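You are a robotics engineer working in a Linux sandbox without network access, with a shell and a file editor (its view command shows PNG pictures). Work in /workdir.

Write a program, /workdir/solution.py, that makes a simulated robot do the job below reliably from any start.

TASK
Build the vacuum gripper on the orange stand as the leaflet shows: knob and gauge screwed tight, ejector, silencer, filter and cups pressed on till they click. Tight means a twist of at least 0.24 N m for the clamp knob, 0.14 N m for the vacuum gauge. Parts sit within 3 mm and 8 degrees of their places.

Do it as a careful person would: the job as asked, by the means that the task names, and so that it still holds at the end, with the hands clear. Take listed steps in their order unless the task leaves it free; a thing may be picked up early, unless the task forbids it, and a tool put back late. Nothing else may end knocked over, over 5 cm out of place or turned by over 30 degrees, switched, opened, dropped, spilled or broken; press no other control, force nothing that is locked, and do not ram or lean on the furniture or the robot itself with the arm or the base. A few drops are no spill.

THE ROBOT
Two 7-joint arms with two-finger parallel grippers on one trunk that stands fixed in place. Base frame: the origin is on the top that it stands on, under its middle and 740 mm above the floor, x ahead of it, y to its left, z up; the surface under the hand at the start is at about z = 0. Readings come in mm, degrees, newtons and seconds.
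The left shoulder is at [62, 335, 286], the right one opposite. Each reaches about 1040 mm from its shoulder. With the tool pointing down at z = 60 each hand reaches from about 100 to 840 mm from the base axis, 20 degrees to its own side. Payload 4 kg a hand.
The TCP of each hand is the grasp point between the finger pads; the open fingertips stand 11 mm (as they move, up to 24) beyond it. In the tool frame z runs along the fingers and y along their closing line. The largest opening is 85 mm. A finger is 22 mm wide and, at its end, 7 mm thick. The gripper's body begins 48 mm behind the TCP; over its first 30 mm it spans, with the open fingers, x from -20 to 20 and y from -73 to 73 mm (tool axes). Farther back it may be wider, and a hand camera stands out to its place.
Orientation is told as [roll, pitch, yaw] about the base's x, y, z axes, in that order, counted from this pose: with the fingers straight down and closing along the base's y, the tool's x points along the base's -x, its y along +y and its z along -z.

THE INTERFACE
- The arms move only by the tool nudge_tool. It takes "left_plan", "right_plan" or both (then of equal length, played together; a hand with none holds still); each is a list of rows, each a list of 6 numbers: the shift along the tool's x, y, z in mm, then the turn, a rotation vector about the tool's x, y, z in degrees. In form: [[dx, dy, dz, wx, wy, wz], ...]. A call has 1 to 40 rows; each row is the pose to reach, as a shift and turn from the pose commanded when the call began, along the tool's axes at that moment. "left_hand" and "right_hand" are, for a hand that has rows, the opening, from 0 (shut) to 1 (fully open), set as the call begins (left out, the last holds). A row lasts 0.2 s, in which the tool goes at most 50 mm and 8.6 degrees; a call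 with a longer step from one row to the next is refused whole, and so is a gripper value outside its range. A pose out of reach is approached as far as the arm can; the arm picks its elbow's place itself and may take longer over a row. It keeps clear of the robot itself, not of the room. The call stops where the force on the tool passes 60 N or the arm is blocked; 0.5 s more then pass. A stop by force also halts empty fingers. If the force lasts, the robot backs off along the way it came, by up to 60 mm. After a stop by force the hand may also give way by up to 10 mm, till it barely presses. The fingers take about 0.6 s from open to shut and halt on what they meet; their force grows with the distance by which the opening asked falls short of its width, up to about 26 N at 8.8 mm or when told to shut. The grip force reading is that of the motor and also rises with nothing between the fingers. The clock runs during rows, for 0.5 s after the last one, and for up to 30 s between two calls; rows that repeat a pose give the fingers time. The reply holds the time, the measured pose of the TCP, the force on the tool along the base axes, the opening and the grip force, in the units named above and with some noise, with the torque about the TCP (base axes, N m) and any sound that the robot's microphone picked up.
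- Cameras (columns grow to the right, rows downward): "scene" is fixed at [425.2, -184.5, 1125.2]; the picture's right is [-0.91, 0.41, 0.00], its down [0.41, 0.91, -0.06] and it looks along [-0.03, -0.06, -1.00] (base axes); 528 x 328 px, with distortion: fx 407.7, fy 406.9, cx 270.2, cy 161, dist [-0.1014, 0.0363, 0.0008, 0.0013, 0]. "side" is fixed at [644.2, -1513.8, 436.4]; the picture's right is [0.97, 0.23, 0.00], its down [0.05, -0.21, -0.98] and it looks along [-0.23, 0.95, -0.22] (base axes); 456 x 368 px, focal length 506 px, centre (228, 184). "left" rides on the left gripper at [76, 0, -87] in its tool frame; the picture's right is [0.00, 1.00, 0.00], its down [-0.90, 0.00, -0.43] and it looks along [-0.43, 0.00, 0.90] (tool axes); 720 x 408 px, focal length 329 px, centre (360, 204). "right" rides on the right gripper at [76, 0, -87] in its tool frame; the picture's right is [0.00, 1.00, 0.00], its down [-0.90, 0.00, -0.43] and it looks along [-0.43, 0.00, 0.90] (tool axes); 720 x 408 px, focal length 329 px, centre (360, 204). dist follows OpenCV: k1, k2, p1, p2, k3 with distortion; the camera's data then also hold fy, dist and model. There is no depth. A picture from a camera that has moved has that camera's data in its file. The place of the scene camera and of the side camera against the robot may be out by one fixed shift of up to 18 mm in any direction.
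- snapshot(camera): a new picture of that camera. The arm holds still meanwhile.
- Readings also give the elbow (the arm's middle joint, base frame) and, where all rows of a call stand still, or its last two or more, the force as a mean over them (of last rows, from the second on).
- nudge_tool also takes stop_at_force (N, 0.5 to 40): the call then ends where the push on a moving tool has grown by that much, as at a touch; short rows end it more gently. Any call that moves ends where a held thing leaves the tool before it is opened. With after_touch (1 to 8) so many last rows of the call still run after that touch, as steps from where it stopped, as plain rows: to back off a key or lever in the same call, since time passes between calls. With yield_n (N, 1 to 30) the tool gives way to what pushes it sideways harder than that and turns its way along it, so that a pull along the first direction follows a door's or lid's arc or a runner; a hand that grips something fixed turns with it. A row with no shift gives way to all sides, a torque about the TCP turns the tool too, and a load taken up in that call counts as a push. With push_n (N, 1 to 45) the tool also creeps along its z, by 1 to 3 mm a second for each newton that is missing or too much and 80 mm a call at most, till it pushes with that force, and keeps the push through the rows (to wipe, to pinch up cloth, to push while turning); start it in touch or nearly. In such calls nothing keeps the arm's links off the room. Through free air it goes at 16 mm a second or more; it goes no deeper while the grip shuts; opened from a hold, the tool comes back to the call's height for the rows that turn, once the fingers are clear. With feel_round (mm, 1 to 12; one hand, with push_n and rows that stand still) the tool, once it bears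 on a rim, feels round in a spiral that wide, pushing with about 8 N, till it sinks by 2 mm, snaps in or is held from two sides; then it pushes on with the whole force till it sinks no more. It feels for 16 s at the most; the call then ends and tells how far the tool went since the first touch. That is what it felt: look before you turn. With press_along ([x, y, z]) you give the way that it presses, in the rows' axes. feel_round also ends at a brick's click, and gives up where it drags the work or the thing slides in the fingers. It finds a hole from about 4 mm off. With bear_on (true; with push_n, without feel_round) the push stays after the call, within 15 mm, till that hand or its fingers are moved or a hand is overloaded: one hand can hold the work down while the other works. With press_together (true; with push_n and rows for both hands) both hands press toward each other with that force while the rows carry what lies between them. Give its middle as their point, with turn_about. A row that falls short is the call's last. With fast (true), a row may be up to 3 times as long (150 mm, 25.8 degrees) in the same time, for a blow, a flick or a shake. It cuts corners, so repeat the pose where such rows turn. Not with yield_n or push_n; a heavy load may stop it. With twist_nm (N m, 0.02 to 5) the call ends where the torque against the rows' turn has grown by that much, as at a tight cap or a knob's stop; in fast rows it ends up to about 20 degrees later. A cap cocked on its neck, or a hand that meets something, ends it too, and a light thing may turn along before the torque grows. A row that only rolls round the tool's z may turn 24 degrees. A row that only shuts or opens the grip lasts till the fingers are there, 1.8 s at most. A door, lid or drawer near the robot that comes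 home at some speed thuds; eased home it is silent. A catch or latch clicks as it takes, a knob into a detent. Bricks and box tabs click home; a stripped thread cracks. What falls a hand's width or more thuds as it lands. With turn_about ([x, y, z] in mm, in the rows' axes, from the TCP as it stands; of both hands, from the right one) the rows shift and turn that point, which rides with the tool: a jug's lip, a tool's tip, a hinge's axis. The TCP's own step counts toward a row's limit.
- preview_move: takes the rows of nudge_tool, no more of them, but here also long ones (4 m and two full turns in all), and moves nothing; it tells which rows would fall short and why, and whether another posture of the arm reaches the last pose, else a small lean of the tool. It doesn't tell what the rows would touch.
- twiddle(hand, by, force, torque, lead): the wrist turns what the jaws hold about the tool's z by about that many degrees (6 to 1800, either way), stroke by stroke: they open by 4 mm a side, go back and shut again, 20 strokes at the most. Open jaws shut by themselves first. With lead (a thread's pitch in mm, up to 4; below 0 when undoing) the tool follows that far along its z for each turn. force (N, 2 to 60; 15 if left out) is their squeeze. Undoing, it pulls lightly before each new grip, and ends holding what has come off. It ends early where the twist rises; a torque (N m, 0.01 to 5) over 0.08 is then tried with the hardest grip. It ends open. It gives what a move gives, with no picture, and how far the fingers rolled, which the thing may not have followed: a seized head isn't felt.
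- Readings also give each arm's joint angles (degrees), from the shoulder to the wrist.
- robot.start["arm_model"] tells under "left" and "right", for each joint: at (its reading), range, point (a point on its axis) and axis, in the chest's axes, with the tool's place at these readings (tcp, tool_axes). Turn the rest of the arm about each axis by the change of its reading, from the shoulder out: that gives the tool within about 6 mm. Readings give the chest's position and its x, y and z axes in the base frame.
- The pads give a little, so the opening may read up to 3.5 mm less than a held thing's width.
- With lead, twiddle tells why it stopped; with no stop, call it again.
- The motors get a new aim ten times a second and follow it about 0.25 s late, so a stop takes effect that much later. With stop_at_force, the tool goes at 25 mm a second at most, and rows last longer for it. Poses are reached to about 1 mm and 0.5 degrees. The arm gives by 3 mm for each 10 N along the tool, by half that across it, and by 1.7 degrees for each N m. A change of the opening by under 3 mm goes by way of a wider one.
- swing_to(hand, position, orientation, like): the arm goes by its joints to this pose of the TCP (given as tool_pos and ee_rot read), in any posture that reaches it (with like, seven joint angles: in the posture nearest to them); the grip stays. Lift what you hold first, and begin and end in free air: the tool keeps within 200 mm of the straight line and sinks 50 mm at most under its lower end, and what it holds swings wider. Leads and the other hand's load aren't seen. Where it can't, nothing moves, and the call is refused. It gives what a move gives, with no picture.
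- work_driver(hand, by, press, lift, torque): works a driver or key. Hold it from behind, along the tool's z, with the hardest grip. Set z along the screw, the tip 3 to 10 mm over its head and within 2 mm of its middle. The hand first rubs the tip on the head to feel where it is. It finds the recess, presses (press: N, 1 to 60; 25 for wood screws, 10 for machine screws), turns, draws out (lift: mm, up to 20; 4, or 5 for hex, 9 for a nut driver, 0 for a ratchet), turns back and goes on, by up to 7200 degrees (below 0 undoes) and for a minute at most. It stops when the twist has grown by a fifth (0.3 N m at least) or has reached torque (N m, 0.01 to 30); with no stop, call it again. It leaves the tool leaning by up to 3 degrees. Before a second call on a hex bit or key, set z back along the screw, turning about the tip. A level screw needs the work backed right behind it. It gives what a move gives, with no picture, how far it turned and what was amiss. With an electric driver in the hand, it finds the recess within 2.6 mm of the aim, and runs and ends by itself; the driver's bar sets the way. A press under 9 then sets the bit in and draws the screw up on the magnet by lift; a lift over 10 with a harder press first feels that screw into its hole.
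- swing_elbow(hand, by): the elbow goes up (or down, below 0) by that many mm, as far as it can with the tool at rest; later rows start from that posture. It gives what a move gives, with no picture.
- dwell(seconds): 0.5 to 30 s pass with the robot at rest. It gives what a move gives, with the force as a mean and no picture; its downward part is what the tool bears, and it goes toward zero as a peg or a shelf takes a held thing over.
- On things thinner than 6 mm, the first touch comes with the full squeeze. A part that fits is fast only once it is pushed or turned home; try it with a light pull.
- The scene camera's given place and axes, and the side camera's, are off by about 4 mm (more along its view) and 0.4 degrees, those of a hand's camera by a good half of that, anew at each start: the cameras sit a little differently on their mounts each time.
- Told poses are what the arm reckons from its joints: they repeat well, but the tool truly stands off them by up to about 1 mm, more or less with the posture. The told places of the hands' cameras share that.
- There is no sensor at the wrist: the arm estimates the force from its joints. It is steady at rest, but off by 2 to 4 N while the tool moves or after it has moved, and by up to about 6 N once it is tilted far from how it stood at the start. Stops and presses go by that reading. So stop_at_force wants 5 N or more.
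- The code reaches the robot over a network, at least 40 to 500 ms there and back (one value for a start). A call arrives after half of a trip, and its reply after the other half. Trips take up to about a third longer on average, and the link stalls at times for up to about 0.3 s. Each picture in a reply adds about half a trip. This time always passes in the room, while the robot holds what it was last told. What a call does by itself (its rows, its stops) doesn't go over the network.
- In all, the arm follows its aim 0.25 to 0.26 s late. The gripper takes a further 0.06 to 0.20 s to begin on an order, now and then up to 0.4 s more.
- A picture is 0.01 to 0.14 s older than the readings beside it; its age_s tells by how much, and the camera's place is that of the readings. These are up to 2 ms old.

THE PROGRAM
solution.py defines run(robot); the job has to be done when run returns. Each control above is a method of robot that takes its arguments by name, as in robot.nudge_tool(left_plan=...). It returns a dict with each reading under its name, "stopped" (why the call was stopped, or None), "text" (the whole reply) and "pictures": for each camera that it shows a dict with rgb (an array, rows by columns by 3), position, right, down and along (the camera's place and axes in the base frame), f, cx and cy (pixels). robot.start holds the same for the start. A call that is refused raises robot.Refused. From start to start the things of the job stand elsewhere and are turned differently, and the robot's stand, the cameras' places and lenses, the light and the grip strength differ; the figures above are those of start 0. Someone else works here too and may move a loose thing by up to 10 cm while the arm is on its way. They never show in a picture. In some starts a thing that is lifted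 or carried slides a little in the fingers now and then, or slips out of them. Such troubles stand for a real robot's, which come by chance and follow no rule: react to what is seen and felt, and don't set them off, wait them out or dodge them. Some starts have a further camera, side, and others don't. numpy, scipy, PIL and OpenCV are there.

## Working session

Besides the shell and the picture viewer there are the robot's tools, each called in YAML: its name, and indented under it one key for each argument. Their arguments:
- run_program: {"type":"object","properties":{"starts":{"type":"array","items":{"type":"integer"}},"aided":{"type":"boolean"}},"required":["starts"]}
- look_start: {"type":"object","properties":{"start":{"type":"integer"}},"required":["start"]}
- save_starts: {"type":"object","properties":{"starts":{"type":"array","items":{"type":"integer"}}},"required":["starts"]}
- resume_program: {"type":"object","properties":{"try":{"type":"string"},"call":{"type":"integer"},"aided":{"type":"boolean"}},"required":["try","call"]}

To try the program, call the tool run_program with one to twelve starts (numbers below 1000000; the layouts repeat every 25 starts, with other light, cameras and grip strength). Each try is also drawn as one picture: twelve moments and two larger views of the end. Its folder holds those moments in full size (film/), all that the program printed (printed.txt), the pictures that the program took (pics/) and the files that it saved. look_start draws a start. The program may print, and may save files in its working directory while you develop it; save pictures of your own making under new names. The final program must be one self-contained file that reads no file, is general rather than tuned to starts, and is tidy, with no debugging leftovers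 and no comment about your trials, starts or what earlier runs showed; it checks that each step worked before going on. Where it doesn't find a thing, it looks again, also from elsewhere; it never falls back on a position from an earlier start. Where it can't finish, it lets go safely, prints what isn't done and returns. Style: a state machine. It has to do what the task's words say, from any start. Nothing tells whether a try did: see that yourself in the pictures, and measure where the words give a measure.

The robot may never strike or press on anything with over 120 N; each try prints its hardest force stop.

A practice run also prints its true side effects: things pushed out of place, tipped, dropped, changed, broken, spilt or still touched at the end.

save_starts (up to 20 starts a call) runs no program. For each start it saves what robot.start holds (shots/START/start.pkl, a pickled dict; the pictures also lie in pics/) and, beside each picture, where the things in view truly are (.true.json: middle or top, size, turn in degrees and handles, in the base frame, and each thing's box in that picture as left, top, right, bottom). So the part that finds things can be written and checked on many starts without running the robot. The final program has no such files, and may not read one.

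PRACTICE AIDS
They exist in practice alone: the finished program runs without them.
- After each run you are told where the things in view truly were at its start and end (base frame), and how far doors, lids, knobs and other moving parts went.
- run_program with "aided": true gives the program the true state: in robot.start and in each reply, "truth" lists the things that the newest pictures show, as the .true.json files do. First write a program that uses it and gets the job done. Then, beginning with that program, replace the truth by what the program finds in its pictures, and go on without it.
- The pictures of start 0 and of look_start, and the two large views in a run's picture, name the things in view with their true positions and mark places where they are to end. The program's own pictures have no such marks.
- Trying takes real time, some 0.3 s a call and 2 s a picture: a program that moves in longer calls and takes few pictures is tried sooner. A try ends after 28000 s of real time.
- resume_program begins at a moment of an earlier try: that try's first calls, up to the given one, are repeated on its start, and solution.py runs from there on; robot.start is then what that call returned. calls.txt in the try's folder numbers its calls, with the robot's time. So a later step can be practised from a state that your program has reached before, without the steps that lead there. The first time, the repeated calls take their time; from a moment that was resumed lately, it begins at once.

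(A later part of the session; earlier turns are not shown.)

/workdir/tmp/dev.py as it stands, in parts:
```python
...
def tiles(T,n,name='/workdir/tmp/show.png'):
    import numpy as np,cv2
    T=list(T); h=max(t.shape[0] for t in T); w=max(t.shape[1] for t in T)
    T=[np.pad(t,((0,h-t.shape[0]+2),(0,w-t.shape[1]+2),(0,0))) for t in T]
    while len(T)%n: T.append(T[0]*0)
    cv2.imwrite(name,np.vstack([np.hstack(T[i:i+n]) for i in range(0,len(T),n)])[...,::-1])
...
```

View /workdir/tmp/show.png

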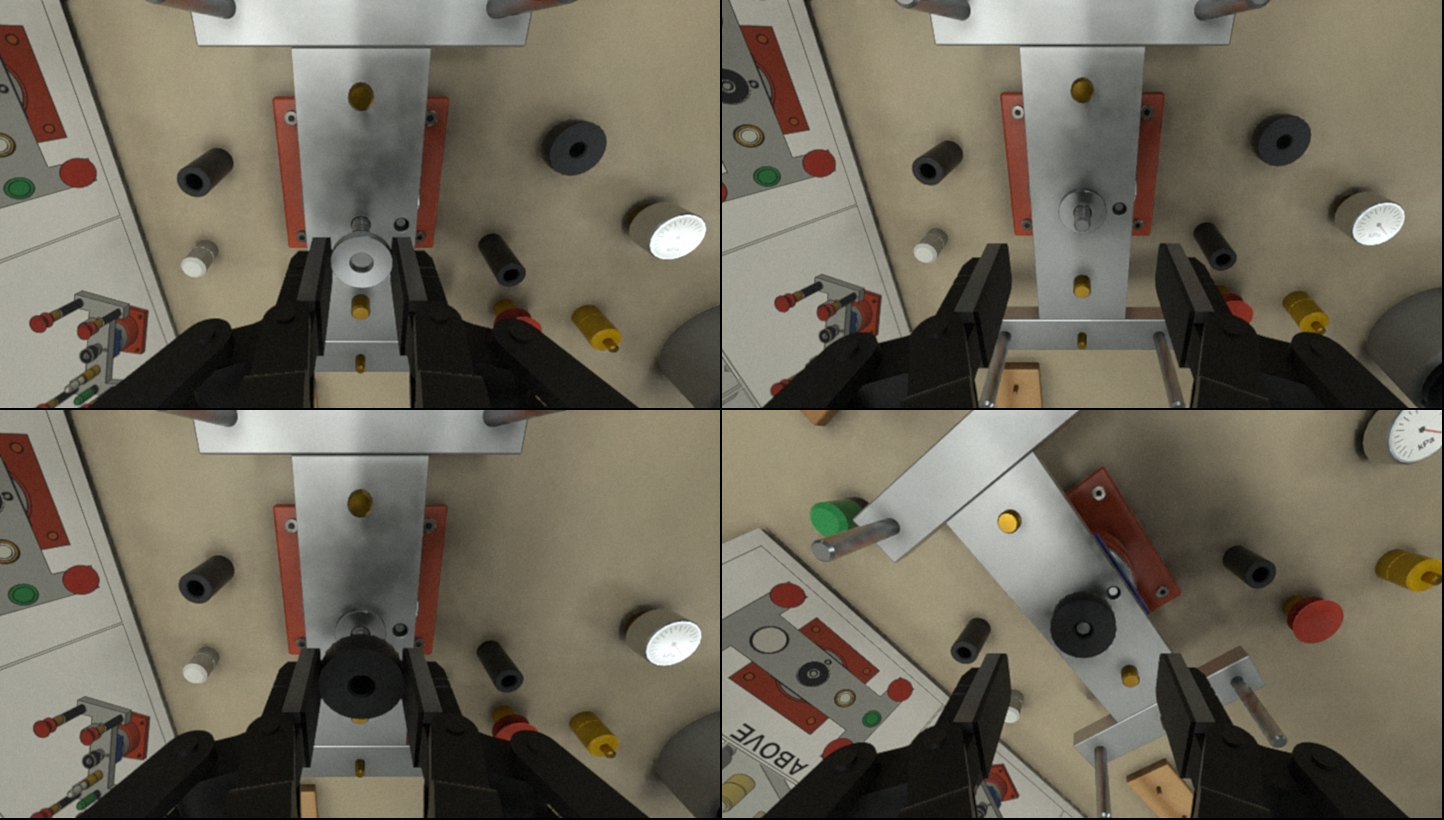

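run_program:
  starts: [2011,2012,2013,2014,2015,2016,2017,2018,2019,2020,2021,2022]
  aided: false

```text
start 2011: the program ran to its end; ended at 1265 s after 507 calls; force stops 0; side effects: none; picture: runs/036_start2011/film.png
truly, at the start (base frame, mm): adapter plate middle [162.0, -135.0, 6.0], turned 57.0 degrees; gripper frame middle [123.0, 182.0, 29.0], turned 173.0 degrees; washer middle [178.0, -276.0, 15.0], turned -64.0 degrees; stem sleeve middle [218.0, -68.0, 18.0], turned -124.0 degrees; stem sleeve middle [409.0, -38.0, 18.0], turned -34.0 degrees; stem sleeve middle [431.0, 301.0, 18.0], turned -140.0 degrees; clamp knob middle [213.0, -437.0, 8.0], turned -153.0 degrees; vacuum gauge middle [475.0, -546.0, 14.0], turned 165.0 degrees; ejector middle [241.0, -225.0, 11.0], turned 164.0 degrees; silencer middle [402.0, -552.0, 12.0], turned 42.0 degrees; air filter middle [452.0, -406.0, 16.0], turned -76.0 degrees; suction cup middle [273.0, -253.0, 14.0], turned -62.0 degrees; suction cup middle [400.0, -170.0, 14.0], turned -68.0 degrees; suction cup middle [440.0, -476.0, 14.0], turned -104.0 degrees; suction cup middle [131.0, -451.0, 14.0], turned -171.0 degrees; leaflet middle [549.0, -58.0, 133.0], turned -89.0 degrees
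truly, at the end (base frame, mm): adapter plate middle [303.0, -151.0, 46.0], turned -90.0 degrees; gripper frame middle [302.0, -150.0, 81.0], turned -90.0 degrees; washer middle [303.0, -150.0, 66.0], turned 26.0 degrees; stem sleeve middle [255.0, -62.0, 82.0], turned -19.0 degrees; stem sleeve middle [349.0, -237.0, 82.0], turned 142.0 degrees; stem sleeve middle [350.0, -62.0, 82.0], turned 146.0 degrees; stem sleeve middle [253.0, -237.0, 82.0], turned -140.0 degrees; clamp knob middle [302.0, -150.0, 76.0], turned -140.0 degrees; vacuum gauge middle [302.0, -208.0, 78.0], turned -33.0 degrees; ejector middle [302.0, -104.0, 81.0], turned -18.0 degrees; silencer middle [302.0, -104.0, 102.0], turned 118.0 degrees; air filter middle [303.0, -62.0, 80.0], turned 134.0 degrees; suction cup middle [253.0, -237.0, 114.0], turned -63.0 degrees; suction cup middle [349.0, -238.0, 114.0], turned 142.0 degrees; suction cup middle [351.0, -62.0, 114.0], turned -87.0 degrees; suction cup middle [255.0, -61.0, 114.0], turned -126.0 degrees
The adapter plate is on.
The gripper frame is on.
The washer is on.
The clamp knob is on.
The vacuum gauge is on.
The ejector is on.
The silencer is on.
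The air filter is on.
The stem sleeve is on.
The stem sleeve is on.
The stem sleeve is on.
The stem sleeve is on.
The suction cup is on.
The suction cup is on.
The suction cup is on.
The suction cup is on.
The vacuum gripper is built.

start 2012: the program ran to its end; ended at 1338 s after 442 calls; force stops 0; side effects: none; picture: runs/036_start2012/film.png
truly, at the start (base frame, mm): adapter plate middle [386.0, 67.0, 6.0], turned -19.0 degrees; gripper frame middle [155.0, 145.0, 29.0], turned 177.0 degrees; washer middle [247.0, -207.0, 15.0], turned -107.0 degrees; stem sleeve middle [371.0, 181.0, 27.0], turned 179.0 degrees; stem sleeve middle [448.0, -145.0, 18.0], turned -136.0 degrees; stem sleeve middle [267.0, 7.0, 18.0], turned -89.0 degrees; stem sleeve middle [451.0, 359.0, 18.0], turned 143.0 degrees; clamp knob middle [193.0, -342.0, 8.0], turned 171.0 degrees; vacuum gauge middle [485.0, -549.0, 14.0], turned -149.0 degrees; ejector middle [389.0, -291.0, 26.0], turned -27.0 degrees; silencer middle [116.0, -406.0, 12.0], turned -128.0 degrees; air filter middle [566.0, -397.0, 16.0], turned -8.0 degrees; suction cup middle [318.0, -539.0, 14.0], turned 97.0 degrees; suction cup middle [405.0, -29.0, 14.0], turned 35.0 degrees; suction cup middle [289.0, -362.0, 14.0], turned 167.0 degrees; suction cup middle [518.0, -307.0, 14.0], turned -46.0 degrees
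truly, at the end (base frame, mm): adapter plate middle [353.0, -100.0, 46.0], turned -90.0 degrees; gripper frame middle [352.0, -100.0, 81.0], turned -90.0 degrees; washer middle [352.0, -100.0, 66.0], turned -106.0 degrees; stem sleeve middle [401.0, -12.0, 82.0], turned -15.0 degrees; stem sleeve middle [304.0, -188.0, 82.0], turned -136.0 degrees; stem sleeve middle [400.0, -188.0, 82.0], turned 49.0 degrees; stem sleeve middle [304.0, -13.0, 82.0], turned 8.0 degrees; clamp knob middle [352.0, -100.0, 76.0], turned 179.0 degrees; vacuum gauge middle [352.0, -158.0, 78.0], turned 22.0 degrees; ejector middle [352.0, -54.0, 81.0], turned -72.0 degrees; silencer middle [352.0, -54.0, 102.0], turned -127.0 degrees; air filter middle [352.0, -12.0, 80.0], turned 7.0 degrees; suction cup middle [400.0, -12.0, 114.0], turned -129.0 degrees; suction cup middle [400.0, -188.0, 114.0], turned -115.0 degrees; suction cup middle [304.0, -12.0, 114.0], turned 32.0 degrees; suction cup middle [304.0, -188.0, 114.0], turned 89.0 degrees
The adapter plate is on.
The gripper frame is on.
The washer is on.
The clamp knob is on.
The vacuum gauge is on.
The ejector is on.
The silencer is on.
The air filter is on.
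The stem sleeve is on.
The stem sleeve is on.
The stem sleeve is on.
The stem sleeve is on.
The suction cup is on.
The suction cup is on.
The suction cup is on.
The suction cup is on.
The vacuum gripper is built.

start 2013: the program ran to its end; ended at 1506 s after 588 calls; force stops 0; side effects: none; picture: runs/036_start2013/film.png
truly, at the start (base frame, mm): adapter plate middle [233.0, 237.0, 6.0], turned -23.0 degrees; gripper frame middle [494.0, 387.0, 29.0], turned -118.0 degrees; washer middle [196.0, 118.0, 15.0], turned -123.0 degrees; stem sleeve middle [635.0, 215.0, 18.0], turned -87.0 degrees; stem sleeve middle [443.0, 130.0, 18.0], turned -107.0 degrees; stem sleeve middle [675.0, 335.0, 18.0], turned -164.0 degrees; stem sleeve middle [433.0, 61.0, 18.0], turned -124.0 degrees; clamp knob middle [229.0, -177.0, 8.0], turned -108.0 degrees; vacuum gauge middle [350.0, -10.0, 14.0], turned 125.0 degrees; ejector middle [97.0, -241.0, 17.0], turned -158.0 degrees; silencer middle [375.0, 166.0, 12.0], turned -44.0 degrees; air filter middle [32.0, -126.0, 10.0], turned 112.0 degrees; suction cup middle [198.0, -231.0, 14.0], turned -28.0 degrees; suction cup middle [108.0, 78.0, 14.0], turned -149.0 degrees; suction cup middle [392.0, 31.0, 14.0], turned 39.0 degrees; suction cup middle [167.0, -6.0, 23.0], turned 69.0 degrees
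truly, at the end (base frame, mm): adapter plate middle [320.0, 105.0, 46.0], turned -135.0 degrees; gripper frame middle [319.0, 105.0, 81.0], turned -135.0 degrees; washer middle [320.0, 105.0, 66.0], turned -123.0 degrees; stem sleeve middle [415.0, 132.0, 82.0], turned 35.0 degrees; stem sleeve middle [290.0, 8.0, 82.0], turned 134.0 degrees; stem sleeve middle [348.0, 200.0, 82.0], turned -119.0 degrees; stem sleeve middle [223.0, 76.0, 82.0], turned 172.0 degrees; clamp knob middle [320.0, 105.0, 76.0], turned 99.0 degrees; vacuum gauge middle [278.0, 64.0, 78.0], turned 57.0 degrees; ejector middle [352.0, 137.0, 81.0], turned -23.0 degrees; silencer middle [352.0, 137.0, 102.0], turned -15.0 degrees; air filter middle [382.0, 167.0, 80.0], turned -75.0 degrees; suction cup middle [348.0, 201.0, 114.0], turned 110.0 degrees; suction cup middle [415.0, 133.0, 114.0], turned -34.0 degrees; suction cup middle [291.0, 8.0, 114.0], turned -141.0 degrees; suction cup middle [223.0, 76.0, 114.0], turned 69.0 degrees
The adapter plate is on.
The gripper frame is on.
The washer is on.
The clamp knob is on.
grasp: the fingers shut to 0 mm, which is not the vacuum gauge
The vacuum gauge is on.
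The ejector is on.
The silencer is on.
The air filter is on.
The stem sleeve is on.
The stem sleeve is on.
The stem sleeve is on.
The stem sleeve is on.
The suction cup is on.
The suction cup is on.
The suction cup is on.
carry: the suction cup has slipped out of the fingers
The suction cup is on.
The vacuum gripper is built.

start 2014: the program ran to its end; ended at 1290 s after 476 calls; force stops 0; side effects: none; picture: runs/036_start2014/film.png
truly, at the start (base frame, mm): adapter plate middle [186.0, 40.0, 6.0], turned -161.0 degrees; gripper frame middle [238.0, 211.0, 29.0], turned 74.0 degrees; washer middle [220.0, -171.0, 15.0], turned -105.0 degrees; stem sleeve middle [466.0, -50.0, 18.0], turned 70.0 degrees; stem sleeve middle [236.0, -7.0, 8.0], turned 27.0 degrees; stem sleeve middle [430.0, -171.0, 18.0], turned 40.0 degrees; stem sleeve middle [448.0, 297.0, 27.0], turned 139.0 degrees; clamp knob middle [345.0, -26.0, 8.0], turned -58.0 degrees; vacuum gauge middle [306.0, -383.0, 14.0], turned 131.0 degrees; ejector middle [258.0, -255.0, 17.0], turned -84.0 degrees; silencer middle [440.0, -525.0, 12.0], turned 122.0 degrees; air filter middle [311.0, -191.0, 16.0], turned 68.0 degrees; suction cup middle [86.0, -138.0, 14.0], turned 168.0 degrees; suction cup middle [282.0, -491.0, 14.0], turned 140.0 degrees; suction cup middle [512.0, -322.0, 14.0], turned 7.0 degrees; suction cup middle [380.0, -383.0, 23.0], turned -122.0 degrees
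truly, at the end (base frame, mm): adapter plate middle [352.0, -100.0, 46.0], turned -90.0 degrees; gripper frame middle [352.0, -99.0, 81.0], turned -90.0 degrees; washer middle [352.0, -100.0, 66.0], turned -105.0 degrees; stem sleeve middle [304.0, -187.0, 82.0], turned 9.0 degrees; stem sleeve middle [304.0, -12.0, 82.0], turned -172.0 degrees; stem sleeve middle [399.0, -187.0, 82.0], turned -81.0 degrees; stem sleeve middle [400.0, -12.0, 82.0], turned -39.0 degrees; clamp knob middle [352.0, -100.0, 76.0], turned 63.0 degrees; vacuum gauge middle [352.0, -157.0, 78.0], turned 135.0 degrees; ejector middle [352.0, -53.0, 81.0], turned -84.0 degrees; silencer middle [352.0, -53.0, 102.0], turned 122.0 degrees; air filter middle [352.0, -11.0, 80.0], turned 143.0 degrees; suction cup middle [400.0, -12.0, 114.0], turned -13.0 degrees; suction cup middle [304.0, -11.0, 114.0], turned 140.0 degrees; suction cup middle [304.0, -187.0, 114.0], turned -53.0 degrees; suction cup middle [400.0, -188.0, 114.0], turned 163.0 degrees
The adapter plate is on.
The gripper frame is on.
The washer is on.
The clamp knob is on.
The vacuum gauge is on.
The ejector is on.
The silencer is on.
The air filter is on.
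The stem sleeve is on.
The stem sleeve is on.
The stem sleeve is on.
The stem sleeve is on.
The suction cup is on.
The suction cup is on.
The suction cup is on.
The suction cup is on.
The vacuum gripper is built.

start 2015: the program ran to its end; ended at 1484 s after 593 calls; force stops 0; side effects: none; picture: runs/036_start2015/film.png
truly, at the start (base frame, mm): adapter plate middle [329.0, -51.0, 6.0], turned 138.0 degrees; gripper frame middle [182.0, 123.0, 29.0], turned -126.0 degrees; washer middle [287.0, -290.0, 15.0], turned -58.0 degrees; stem sleeve middle [497.0, 228.0, 18.0], turned -27.0 degrees; stem sleeve middle [436.0, 303.0, 18.0], turned -109.0 degrees; stem sleeve middle [355.0, -302.0, 18.0], turned -116.0 degrees; stem sleeve middle [413.0, 184.0, 27.0], turned 54.0 degrees; clamp knob middle [312.0, -125.0, 8.0], turned -13.0 degrees; vacuum gauge middle [508.0, -421.0, 14.0], turned 6.0 degrees; ejector middle [432.0, -91.0, 17.0], turned -157.0 degrees; silencer middle [207.0, -168.0, 12.0], turned 31.0 degrees; air filter middle [225.0, -226.0, 16.0], turned 49.0 degrees; suction cup middle [434.0, -400.0, 23.0], turned 7.0 degrees; suction cup middle [443.0, -284.0, 14.0], turned -20.0 degrees; suction cup middle [452.0, -230.0, 14.0], turned -87.0 degrees; suction cup middle [254.0, -378.0, 14.0], turned 16.0 degrees
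truly, at the end (base frame, mm): adapter plate middle [352.0, -200.0, 46.0], turned -90.0 degrees; gripper frame middle [352.0, -200.0, 81.0], turned -90.0 degrees; washer middle [352.0, -200.0, 66.0], turned -59.0 degrees; stem sleeve middle [401.0, -112.0, 82.0], turned -172.0 degrees; stem sleeve middle [305.0, -288.0, 82.0], turned -110.0 degrees; stem sleeve middle [400.0, -288.0, 82.0], turned -116.0 degrees; stem sleeve middle [305.0, -112.0, 82.0], turned 22.0 degrees; clamp knob middle [352.0, -200.0, 76.0], turned -33.0 degrees; vacuum gauge middle [352.0, -258.0, 78.0], turned 173.0 degrees; ejector middle [353.0, -154.0, 81.0], turned -156.0 degrees; silencer middle [353.0, -154.0, 102.0], turned 31.0 degrees; air filter middle [353.0, -112.0, 80.0], turned 109.0 degrees; suction cup middle [304.0, -288.0, 114.0], turned 142.0 degrees; suction cup middle [400.0, -288.0, 114.0], turned 54.0 degrees; suction cup middle [401.0, -112.0, 114.0], turned 74.0 degrees; suction cup middle [305.0, -112.0, 114.0], turned -119.0 degrees
The adapter plate is on.
carry: the gripper frame has slipped out of the fingers
The gripper frame is on.
carry: the washer has slipped out of the fingers
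The washer is on.
The clamp knob is on.
The vacuum gauge is on.
The ejector is on.
The silencer is on.
The air filter is on.
The stem sleeve is on.
carry: the stem sleeve has slipped out of the fingers
The stem sleeve is on.
carry: the stem sleeve has slipped out of the fingers
The stem sleeve is on.
The stem sleeve is on.
The suction cup is on.
The suction cup is on.
The suction cup is on.
The suction cup is on.
The vacuum gripper is built.

start 2016: the program ran to its end; ended at 1252 s after 491 calls; force stops 0; side effects: none; picture: runs/036_start2016/film.png
truly, at the start (base frame, mm): adapter plate middle [258.0, 225.0, 6.0], turned -107.0 degrees; gripper frame middle [364.0, 330.0, 29.0], turned 158.0 degrees; washer middle [203.0, 82.0, 15.0], turned -124.0 degrees; stem sleeve middle [502.0, 443.0, 18.0], turned -146.0 degrees; stem sleeve middle [413.0, 171.0, 18.0], turned -94.0 degrees; stem sleeve middle [342.0, 173.0, 18.0], turned 25.0 degrees; stem sleeve middle [660.0, 216.0, 18.0], turned -60.0 degrees; clamp knob middle [255.0, -148.0, 8.0], turned -18.0 degrees; vacuum gauge middle [111.0, 57.0, 14.0], turned 170.0 degrees; ejector middle [378.0, 60.0, 17.0], turned 148.0 degrees; silencer middle [71.0, -68.0, 12.0], turned 103.0 degrees; air filter middle [91.0, -110.0, 25.0], turned 106.0 degrees; suction cup middle [242.0, 139.0, 14.0], turned -156.0 degrees; suction cup middle [144.0, -18.0, 14.0], turned -9.0 degrees; suction cup middle [87.0, 124.0, 14.0], turned -166.0 degrees; suction cup middle [227.0, -302.0, 14.0], turned -61.0 degrees
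truly, at the end (base frame, mm): adapter plate middle [320.0, 105.0, 46.0], turned -135.0 degrees; gripper frame middle [320.0, 104.0, 81.0], turned -135.0 degrees; washer middle [319.0, 105.0, 66.0], turned -64.0 degrees; stem sleeve middle [349.0, 200.0, 82.0], turned -146.0 degrees; stem sleeve middle [224.0, 77.0, 82.0], turned -94.0 degrees; stem sleeve middle [292.0, 9.0, 82.0], turned -65.0 degrees; stem sleeve middle [416.0, 133.0, 82.0], turned 76.0 degrees; clamp knob middle [320.0, 105.0, 76.0], turned -47.0 degrees; vacuum gauge middle [279.0, 64.0, 78.0], turned -169.0 degrees; ejector middle [353.0, 137.0, 81.0], turned 118.0 degrees; silencer middle [353.0, 137.0, 102.0], turned 104.0 degrees; air filter middle [382.0, 167.0, 80.0], turned -74.0 degrees; suction cup middle [292.0, 8.0, 114.0], turned 175.0 degrees; suction cup middle [416.0, 133.0, 114.0], turned -69.0 degrees; suction cup middle [224.0, 76.0, 114.0], turned -166.0 degrees; suction cup middle [349.0, 201.0, 114.0], turned 105.0 degrees
carry: the washer has slipped out of the fingers
The adapter plate is on.
The gripper frame is on.
The washer is on.
The clamp knob is on.
The vacuum gauge is on.
The ejector is on.
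The silencer is on.
The air filter is on.
The stem sleeve is on.
The stem sleeve is on.
The stem sleeve is on.
The stem sleeve is on.
The suction cup is on.
The suction cup is on.
The suction cup is on.
The suction cup is on.
The vacuum gripper is built.

start 2017: the program ran to its end; ended at 1588 s after 572 calls; force stops 0; side effects: none; picture: runs/036_start2017/film.png
truly, at the start (base frame, mm): adapter plate middle [268.0, 43.0, 6.0], turned 151.0 degrees; gripper frame middle [254.0, 198.0, 29.0], turned -17.0 degrees; washer middle [242.0, -154.0, 15.0], turned -76.0 degrees; stem sleeve middle [449.0, 295.0, 18.0], turned -54.0 degrees; stem sleeve middle [463.0, 41.0, 8.0], turned -143.0 degrees; stem sleeve middle [416.0, -44.0, 18.0], turned 90.0 degrees; stem sleeve middle [386.0, 10.0, 18.0], turned 55.0 degrees; clamp knob middle [226.0, -317.0, 8.0], turned 111.0 degrees; vacuum gauge middle [208.0, -475.0, 14.0], turned -159.0 degrees; ejector middle [326.0, -488.0, 17.0], turned -155.0 degrees; silencer middle [162.0, -305.0, 12.0], turned 157.0 degrees; air filter middle [613.0, -296.0, 16.0], turned 6.0 degrees; suction cup middle [162.0, -193.0, 14.0], turned -117.0 degrees; suction cup middle [319.0, -206.0, 14.0], turned 161.0 degrees; suction cup middle [252.0, -44.0, 14.0], turned -56.0 degrees; suction cup middle [420.0, -193.0, 14.0], turned 111.0 degrees
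truly, at the end (base frame, mm): adapter plate middle [352.0, -100.0, 46.0], turned -90.0 degrees; gripper frame middle [353.0, -100.0, 81.0], turned -90.0 degrees; washer middle [352.0, -100.0, 66.0], turned -76.0 degrees; stem sleeve middle [400.0, -13.0, 82.0], turned 112.0 degrees; stem sleeve middle [305.0, -12.0, 82.0], turned -112.0 degrees; stem sleeve middle [400.0, -188.0, 82.0], turned -90.0 degrees; stem sleeve middle [304.0, -188.0, 82.0], turned 54.0 degrees; clamp knob middle [352.0, -100.0, 76.0], turned 107.0 degrees; vacuum gauge middle [352.0, -158.0, 78.0], turned -151.0 degrees; ejector middle [353.0, -54.0, 81.0], turned -154.0 degrees; silencer middle [353.0, -54.0, 102.0], turned 2.0 degrees; air filter middle [353.0, -12.0, 80.0], turned 6.0 degrees; suction cup middle [305.0, -12.0, 114.0], turned 2.0 degrees; suction cup middle [401.0, -12.0, 114.0], turned -34.0 degrees; suction cup middle [400.0, -188.0, 114.0], turned 4.0 degrees; suction cup middle [304.0, -188.0, 114.0], turned -114.0 degrees
The adapter plate is on.
The gripper frame is on.
The washer is on.
The clamp knob is on.
The vacuum gauge is on.
The ejector is on.
approach: the silencer isn't as it was
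The silencer is on.
The air filter is on.
The stem sleeve is on.
The stem sleeve is on.
The stem sleeve is on.
The stem sleeve is on.
The suction cup is on.
The suction cup is on.
The suction cup is on.
The suction cup is on.
The vacuum gripper is built.

start 2018: the program ran to its end; ended at 1464 s after 571 calls; force stops 0; side effects: none; picture: runs/036_start2018/film.png
truly, at the start (base frame, mm): adapter plate middle [307.0, -217.0, 6.0], turned 66.0 degrees; gripper frame middle [444.0, 356.0, 29.0], turned -30.0 degrees; washer middle [202.0, 158.0, 15.0], turned -118.0 degrees; stem sleeve middle [425.0, 169.0, 18.0], turned 78.0 degrees; stem sleeve middle [241.0, 272.0, 18.0], turned -143.0 degrees; stem sleeve middle [652.0, 277.0, 18.0], turned -156.0 degrees; stem sleeve middle [290.0, 140.0, 26.0], turned -85.0 degrees; clamp knob middle [81.0, 92.0, 8.0], turned 75.0 degrees; vacuum gauge middle [125.0, -68.0, 23.0], turned -68.0 degrees; ejector middle [343.0, -15.0, 17.0], turned 54.0 degrees; silencer middle [158.0, 79.0, 12.0], turned 69.0 degrees; air filter middle [285.0, -27.0, 16.0], turned 75.0 degrees; suction cup middle [382.0, 42.0, 14.0], turned -137.0 degrees; suction cup middle [429.0, 96.0, 14.0], turned -32.0 degrees; suction cup middle [257.0, 102.0, 22.0], turned -131.0 degrees; suction cup middle [22.0, -93.0, 14.0], turned 102.0 degrees
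truly, at the end (base frame, mm): adapter plate middle [320.0, 105.0, 46.0], turned -135.0 degrees; gripper frame middle [320.0, 104.0, 81.0], turned -135.0 degrees; washer middle [319.0, 105.0, 66.0], turned -118.0 degrees; stem sleeve middle [348.0, 200.0, 82.0], turned -58.0 degrees; stem sleeve middle [292.0, 9.0, 82.0], turned 98.0 degrees; stem sleeve middle [415.0, 133.0, 82.0], turned -21.0 degrees; stem sleeve middle [224.0, 76.0, 82.0], turned -114.0 degrees; clamp knob middle [320.0, 105.0, 76.0], turned 58.0 degrees; vacuum gauge middle [279.0, 63.0, 78.0], turned -21.0 degrees; ejector middle [352.0, 137.0, 81.0], turned 54.0 degrees; silencer middle [352.0, 137.0, 102.0], turned 69.0 degrees; air filter middle [382.0, 167.0, 80.0], turned 120.0 degrees; suction cup middle [224.0, 76.0, 114.0], turned -136.0 degrees; suction cup middle [416.0, 133.0, 114.0], turned -29.0 degrees; suction cup middle [292.0, 8.0, 114.0], turned 34.0 degrees; suction cup middle [348.0, 201.0, 114.0], turned -75.0 degrees
The adapter plate is on.
The gripper frame is on.
The washer is on.
The clamp knob is on.
The vacuum gauge is on.
The ejector is on.
The silencer is on.
The air filter is on.
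The stem sleeve is on.
The stem sleeve is on.
The stem sleeve is on.
The stem sleeve is on.
The suction cup is on.
carry: the suction cup has slipped out of the fingers
The suction cup is on.
approach: the suction cup isn't as it was
carry: the suction cup has slipped out of the fingers
The suction cup is on.
approach: there is no clear way for the right arm
The suction cup is on.
The vacuum gripper is built.

start 2019: the program ran to its end; ended at 1549 s after 554 calls; force stops 0; side effects: none; picture: runs/036_start2019/film.png
truly, at the start (base frame, mm): adapter plate middle [441.0, -267.0, 6.0], turned -131.0 degrees; gripper frame middle [195.0, 125.0, 29.0], turned 60.0 degrees; washer middle [235.0, -266.0, 15.0], turned -127.0 degrees; stem sleeve middle [371.0, -41.0, 18.0], turned 19.0 degrees; stem sleeve middle [294.0, -39.0, 18.0], turned -76.0 degrees; stem sleeve middle [326.0, 193.0, 18.0], turned -54.0 degrees; stem sleeve middle [182.0, -173.0, 18.0], turned -147.0 degrees; clamp knob middle [247.0, -510.0, 8.0], turned 124.0 degrees; vacuum gauge middle [139.0, -376.0, 14.0], turned 123.0 degrees; ejector middle [359.0, -251.0, 26.0], turned -146.0 degrees; silencer middle [247.0, -348.0, 12.0], turned -122.0 degrees; air filter middle [466.0, -339.0, 16.0], turned -34.0 degrees; suction cup middle [588.0, -464.0, 14.0], turned 91.0 degrees; suction cup middle [360.0, -523.0, 23.0], turned -122.0 degrees; suction cup middle [500.0, -584.0, 14.0], turned 41.0 degrees; suction cup middle [346.0, -418.0, 23.0], turned -146.0 degrees
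truly, at the end (base frame, mm): adapter plate middle [352.0, -200.0, 46.0], turned -90.0 degrees; gripper frame middle [353.0, -199.0, 81.0], turned -90.0 degrees; washer middle [352.0, -200.0, 66.0], turned -127.0 degrees; stem sleeve middle [400.0, -112.0, 82.0], turned -146.0 degrees; stem sleeve middle [400.0, -287.0, 82.0], turned 95.0 degrees; stem sleeve middle [305.0, -287.0, 82.0], turned -88.0 degrees; stem sleeve middle [304.0, -112.0, 82.0], turned 78.0 degrees; clamp knob middle [352.0, -200.0, 76.0], turned 103.0 degrees; vacuum gauge middle [353.0, -257.0, 78.0], turned -144.0 degrees; ejector middle [352.0, -153.0, 81.0], turned -177.0 degrees; silencer middle [352.0, -153.0, 102.0], turned 113.0 degrees; air filter middle [352.0, -111.0, 80.0], turned -18.0 degrees; suction cup middle [304.0, -112.0, 114.0], turned 152.0 degrees; suction cup middle [401.0, -287.0, 114.0], turned 73.0 degrees; suction cup middle [305.0, -288.0, 114.0], turned -18.0 degrees; suction cup middle [400.0, -111.0, 114.0], turned 35.0 degrees
The adapter plate is on.
The gripper frame is on.
The washer is on.
The clamp knob is on.
approach: the vacuum gauge isn't as it was
The vacuum gauge is on.
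The ejector is on.
carry: the silencer has slipped out of the fingers
carry: the silencer has slipped out of the fingers
The silencer is on.
The air filter is on.
The stem sleeve is on.
The stem sleeve is on.
The stem sleeve is on.
The stem sleeve is on.
The suction cup is on.
The suction cup is on.
The suction cup is on.
The suction cup is on.
The vacuum gripper is built.

start 2020: the program ran to its end; ended at 1214 s after 406 calls; force stops 0; side effects: none; picture: runs/036_start2020/film.png
truly, at the start (base frame, mm): adapter plate middle [286.0, -281.0, 6.0], turned 47.0 degrees; gripper frame middle [125.0, -120.0, 29.0], turned -152.0 degrees; washer middle [375.0, -334.0, 15.0], turned -43.0 degrees; stem sleeve middle [215.0, 6.0, 18.0], turned 125.0 degrees; stem sleeve middle [232.0, 186.0, 18.0], turned -138.0 degrees; stem sleeve middle [375.0, -15.0, 18.0], turned -156.0 degrees; stem sleeve middle [378.0, -253.0, 18.0], turned -111.0 degrees; clamp knob middle [445.0, -90.0, 8.0], turned -83.0 degrees; vacuum gauge middle [395.0, -421.0, 14.0], turned -62.0 degrees; ejector middle [632.0, -569.0, 17.0], turned -82.0 degrees; silencer middle [546.0, -522.0, 12.0], turned -128.0 degrees; air filter middle [537.0, -190.0, 16.0], turned 14.0 degrees; suction cup middle [454.0, -342.0, 14.0], turned -39.0 degrees; suction cup middle [300.0, -208.0, 14.0], turned 149.0 degrees; suction cup middle [608.0, -237.0, 14.0], turned 143.0 degrees; suction cup middle [547.0, -451.0, 14.0], turned -99.0 degrees
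truly, at the end (base frame, mm): adapter plate middle [391.0, -176.0, 46.0], turned -45.0 degrees; gripper frame middle [390.0, -175.0, 81.0], turned -45.0 degrees; washer middle [390.0, -176.0, 66.0], turned -10.0 degrees; stem sleeve middle [362.0, -80.0, 82.0], turned -40.0 degrees; stem sleeve middle [294.0, -147.0, 82.0], turned -108.0 degrees; stem sleeve middle [486.0, -204.0, 82.0], turned 145.0 degrees; stem sleeve middle [419.0, -271.0, 82.0], turned 54.0 degrees; clamp knob middle [390.0, -175.0, 76.0], turned -103.0 degrees; vacuum gauge middle [431.0, -216.0, 78.0], turned 155.0 degrees; ejector middle [358.0, -143.0, 81.0], turned -83.0 degrees; silencer middle [358.0, -143.0, 102.0], turned -127.0 degrees; air filter middle [328.0, -113.0, 80.0], turned 74.0 degrees; suction cup middle [294.0, -147.0, 114.0], turned 66.0 degrees; suction cup middle [419.0, -271.0, 114.0], turned 59.0 degrees; suction cup middle [362.0, -79.0, 114.0], turned 53.0 degrees; suction cup middle [486.0, -203.0, 114.0], turned 141.0 degrees
The adapter plate is on.
The gripper frame is on.
carry: the washer has slipped out of the fingers
The washer is on.
The clamp knob is on.
The vacuum gauge is on.
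The ejector is on.
The silencer is on.
The air filter is on.
The stem sleeve is on.
The stem sleeve is on.
The stem sleeve is on.
The stem sleeve is on.
The suction cup is on.
The suction cup is on.
The suction cup is on.
The suction cup is on.
The vacuum gripper is built.

start 2021: the program ran to its end; ended at 1230 s after 438 calls; force stops 0; side effects: none; picture: runs/036_start2021/film.png
truly, at the start (base frame, mm): adapter plate middle [248.0, -434.0, 6.0], turned 161.0 degrees; gripper frame middle [161.0, 131.0, 29.0], turned -159.0 degrees; washer middle [256.0, -170.0, 15.0], turned -98.0 degrees; stem sleeve middle [446.0, -39.0, 18.0], turned -170.0 degrees; stem sleeve middle [443.0, 48.0, 27.0], turned 174.0 degrees; stem sleeve middle [382.0, 401.0, 18.0], turned -21.0 degrees; stem sleeve middle [365.0, 304.0, 18.0], turned -127.0 degrees; clamp knob middle [349.0, -9.0, 8.0], turned -78.0 degrees; vacuum gauge middle [164.0, -331.0, 14.0], turned 179.0 degrees; ejector middle [162.0, -28.0, 17.0], turned -39.0 degrees; silencer middle [487.0, -410.0, 12.0], turned 168.0 degrees; air filter middle [501.0, -355.0, 16.0], turned -27.0 degrees; suction cup middle [391.0, -63.0, 22.0], turned -96.0 degrees; suction cup middle [556.0, -424.0, 14.0], turned 6.0 degrees; suction cup middle [170.0, -233.0, 14.0], turned -25.0 degrees; suction cup middle [331.0, -504.0, 14.0], turned 173.0 degrees
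truly, at the end (base frame, mm): adapter plate middle [352.0, -100.0, 46.0], turned -90.0 degrees; gripper frame middle [352.0, -100.0, 81.0], turned -90.0 degrees; washer middle [352.0, -100.0, 66.0], turned -99.0 degrees; stem sleeve middle [304.0, -187.0, 82.0], turned 130.0 degrees; stem sleeve middle [399.0, -188.0, 82.0], turned -20.0 degrees; stem sleeve middle [305.0, -12.0, 82.0], turned -156.0 degrees; stem sleeve middle [401.0, -12.0, 82.0], turned 53.0 degrees; clamp knob middle [352.0, -100.0, 76.0], turned -158.0 degrees; vacuum gauge middle [352.0, -158.0, 78.0], turned -40.0 degrees; ejector middle [352.0, -54.0, 81.0], turned -54.0 degrees; silencer middle [352.0, -54.0, 102.0], turned 169.0 degrees; air filter middle [353.0, -12.0, 80.0], turned -13.0 degrees; suction cup middle [400.0, -188.0, 114.0], turned 114.0 degrees; suction cup middle [304.0, -188.0, 114.0], turned 140.0 degrees; suction cup middle [305.0, -12.0, 114.0], turned -161.0 degrees; suction cup middle [401.0, -12.0, 114.0], turned -53.0 degrees
The adapter plate is on.
The gripper frame is on.
The washer is on.
The clamp knob is on.
The vacuum gauge is on.
The ejector is on.
The silencer is on.
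The air filter is on.
The stem sleeve is on.
The stem sleeve is on.
The stem sleeve is on.
The stem sleeve is on.
The suction cup is on.
The suction cup is on.
The suction cup is on.
The suction cup is on.
The vacuum gripper is built.

start 2022: the program ran to its end; ended at 1146 s after 449 calls; force stops 0; side effects: none; picture: runs/036_start2022/film.png
truly, at the start (base frame, mm): adapter plate middle [246.0, -85.0, 6.0], turned -85.0 degrees; gripper frame middle [223.0, 242.0, 29.0], turned 83.0 degrees; washer middle [245.0, -189.0, 15.0], turned -65.0 degrees; stem sleeve middle [428.0, -22.0, 18.0], turned -42.0 degrees; stem sleeve middle [446.0, -122.0, 18.0], turned 20.0 degrees; stem sleeve middle [354.0, -185.0, 18.0], turned -96.0 degrees; stem sleeve middle [388.0, 5.0, 18.0], turned -30.0 degrees; clamp knob middle [321.0, -542.0, 8.0], turned 109.0 degrees; vacuum gauge middle [490.0, -419.0, 14.0], turned -99.0 degrees; ejector middle [461.0, -204.0, 17.0], turned 46.0 degrees; silencer middle [447.0, 23.0, 12.0], turned -44.0 degrees; air filter middle [307.0, -206.0, 16.0], turned 133.0 degrees; suction cup middle [170.0, -59.0, 14.0], turned 172.0 degrees; suction cup middle [288.0, -260.0, 14.0], turned -95.0 degrees; suction cup middle [247.0, -365.0, 14.0], turned 84.0 degrees; suction cup middle [537.0, -284.0, 14.0], turned 64.0 degrees
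truly, at the end (base frame, mm): adapter plate middle [352.0, -100.0, 46.0], turned -90.0 degrees; gripper frame middle [353.0, -99.0, 81.0], turned -90.0 degrees; washer middle [352.0, -100.0, 66.0], turned -65.0 degrees; stem sleeve middle [400.0, -188.0, 82.0], turned -178.0 degrees; stem sleeve middle [305.0, -11.0, 82.0], turned 19.0 degrees; stem sleeve middle [401.0, -12.0, 82.0], turned -67.0 degrees; stem sleeve middle [304.0, -187.0, 82.0], turned -30.0 degrees; clamp knob middle [352.0, -100.0, 76.0], turned 93.0 degrees; vacuum gauge middle [353.0, -157.0, 78.0], turned 39.0 degrees; ejector middle [353.0, -53.0, 81.0], turned 45.0 degrees; silencer middle [353.0, -53.0, 102.0], turned -44.0 degrees; air filter middle [353.0, -11.0, 80.0], turned -3.0 degrees; suction cup middle [401.0, -12.0, 114.0], turned 22.0 degrees; suction cup middle [305.0, -11.0, 114.0], turned -6.0 degrees; suction cup middle [304.0, -187.0, 114.0], turned 84.0 degrees; suction cup middle [400.0, -188.0, 114.0], turned -101.0 degrees
The adapter plate is on.
The gripper frame is on.
The washer is on.
The clamp knob is on.
The vacuum gauge is on.
The ejector is on.
The silencer is on.
The air filter is on.
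The stem sleeve is on.
The stem sleeve is on.
The stem sleeve is on.
The stem sleeve is on.
The suction cup is on.
The suction cup is on.
The suction cup is on.
The suction cup is on.
The vacuum gripper is built.
```

```bash
cd /workdir; md5sum solution.py runs/035_start2000/solution.py runs/036_start2022/solution.py; for p in "slipped" "isn't as it was" "no clear way" "fingers shut" "isn't at its place" "is built" "Not done"; do echo "$p: $(cat runs/03[56]_start*/printed.txt | grep -c "$p") in $(grep -l "$p" runs/03[56]_start*/printed.txt | wc -l) tries"; done; ls runs/036_start2013/pics | grep png | tr '\n' ' '; grep -n twiddle runs/036_start2013/calls.txt; grep snapshot runs/036_start2013/calls.txt | awk '{printf "%s ",$1}'
```

```text
2717cc4495bf522c64fc12046dfaac71  solution.py
2717cc4495bf522c64fc12046dfaac71  runs/035_start2000/solution.py
2717cc4495bf522c64fc12046dfaac71  runs/036_start2022/solution.py
slipped: 16 in 9 tries
isn't as it was: 5 in 5 tries
no clear way: 3 in 3 tries
fingers shut: 1 in 1 tries
isn't at its place: 1 in 1 tries
is built: 24 in 24 tries
Not done: 0 in 0 tries
000_left.png 000_right.png 000_scene.png 000_side.png 009_left.png 010_right.png 014_left.png 017_left.png 021_right.png 026_left.png 030_right.png 034_left.png 037_left.png 041_right.png 045_left.png 047_left.png 050_left.png 052_left.png 057_left.png 066_left.png 073_left.png 077_left.png 086_left.png 093_left.png 100_right.png 110_right.png 117_right.png 123_left.png 132_left.png 136_left.png 142_left.png 149_right.png 159_right.png 166_right.png 171_right.png 180_right.png 186_right.png 189_right.png 199_right.png 212_right.png 215_right.png 223_right.png 225_right.png 228_right.png 230_right.png 232_right.png 236_right.png 246_right.png 249_right.png 259_right.png 265_right.png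 274_right.png 281_right.png 285_right.png 293_right.png 299_right.png 303_right.png 312_right.png 318_right.png 322_right.png 331_right.png 338_right.png 344_left.png 355_left.png 362_left.png 366_right.png 375_right.png 381_right.png 386_right.png 396_right.png 402_right.png 405_right.png 413_right.png 420_right.png 425_left.png 433_left.png 439_left.png 442_left.png 451_left.png 457_left.png 461_left.png 469_left.png 476_left.png 481_right.png 489_right.png 495_right.png 499_right.png 509_right.png 515_right.png 519_right.png 528_right.png 530_right.png 533_right.png 535_right.png 537_right.png 539_right.png 541_right.png 543_right.png 545_right.png 547_right.png 551_left.png 555_right.png 558_left.png 560_left.png 563_right.png 566_left.png 568_left.png 570_left.png 573_right.png 577_right.png 586_right.png 592_right.png 600_left.png 611_left.png 617_left.png 624_right.png 633_right.png 639_right.png 172:172 427.3 s twiddle
173:173 487.2 s twiddle
174:174 553.8 s twiddle
217:217 703.8 s twiddle
218:218 730.5 s twiddle
7 8 11 13 16 19 22 25 27 30 33 35 37 39 43 51 57 60 68 74 80 88 94 99 107 110 116 122 131 137 141 149 155 158 167 177 180 188 190 192 194 196 200 209 212 221 226 235 241 245 253 259 263 271 277 281 290 296 302 312 318 322 331 337 342 351 357 360 368 374 379 387 393 396 404 410 414 422 428 433 441 447 451 460 466 470 479 481 483 485 487 489 491 493 495 497 501 504 507 509 512 515 517 519 522 526 534 540 548 558 564 570 579 585 
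```

View /workdir/runs/036_start2015/film.png

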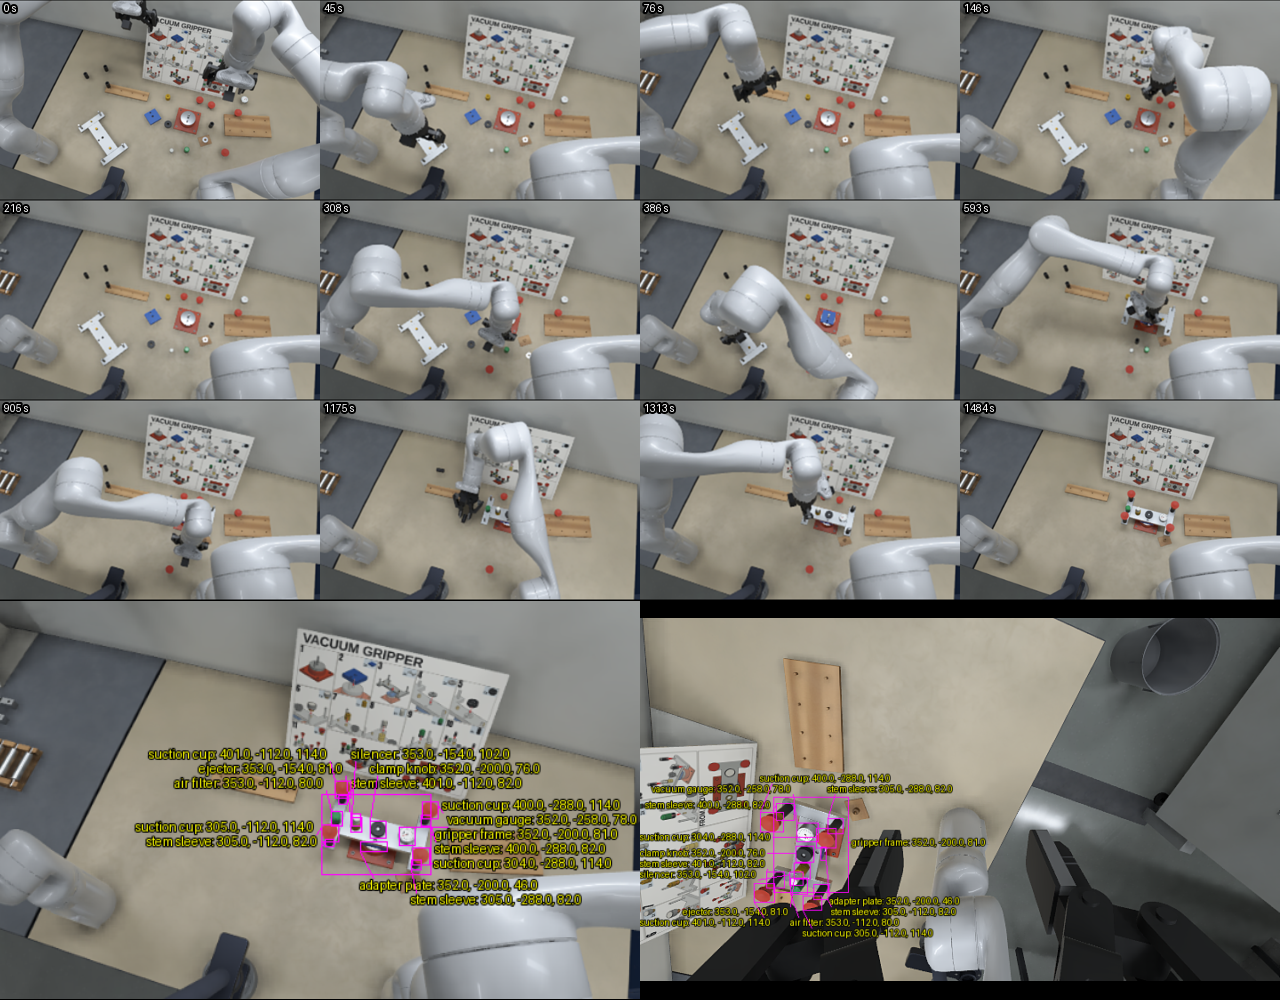

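```bash
cd /workdir/tmp && python3 - <<'E'
import cv2
from dev import tiles
d='../runs/036_start2013/pics/'
tiles([cv2.resize(cv2.imread(d+n+'.png')[...,::-1],None,fx=.7,fy=.7,interpolation=cv2.INTER_AREA) for n in ('212_right','215_right','223_right','236_right')],2)
E
sed -n 177,189p ../runs/036_start2013/calls.txt | tr '\n' ';'
```

```text
177 556.7 s snapshot;178 559.4 s swing_to;179 560.4 s nudge_tool;180 560.5 s snapshot;181 564.1 s nudge_tool;182 566.9 s nudge_tool;183 568.3 s nudge_tool;184 569.5 s nudge_tool;185 572.2 s nudge_tool;186 573.7 s nudge_tool;187 575.1 s swing_to;188 575.2 s snapshot;189 580.7 s swing_to;
```

View /workdir/tmp/show.png

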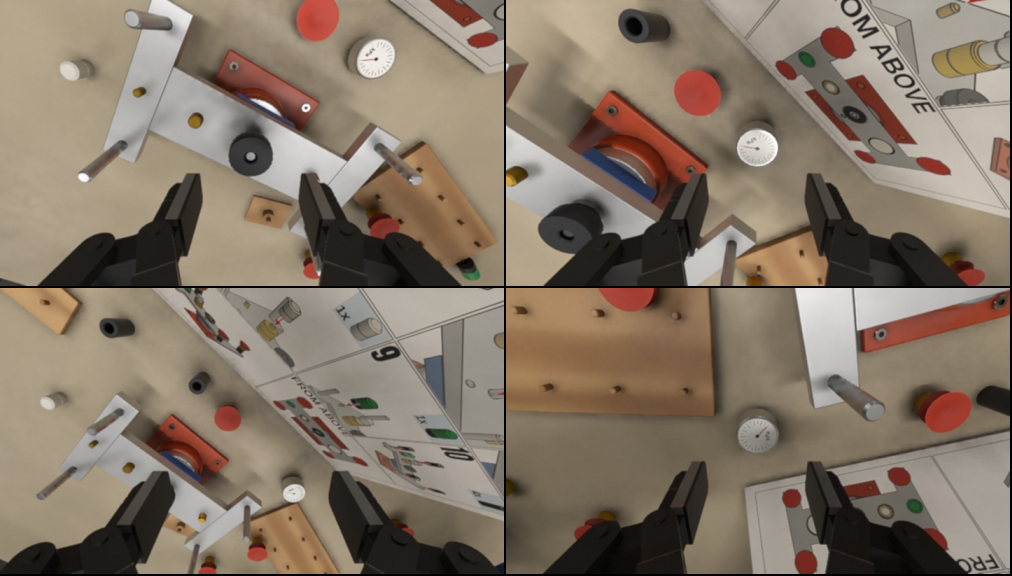

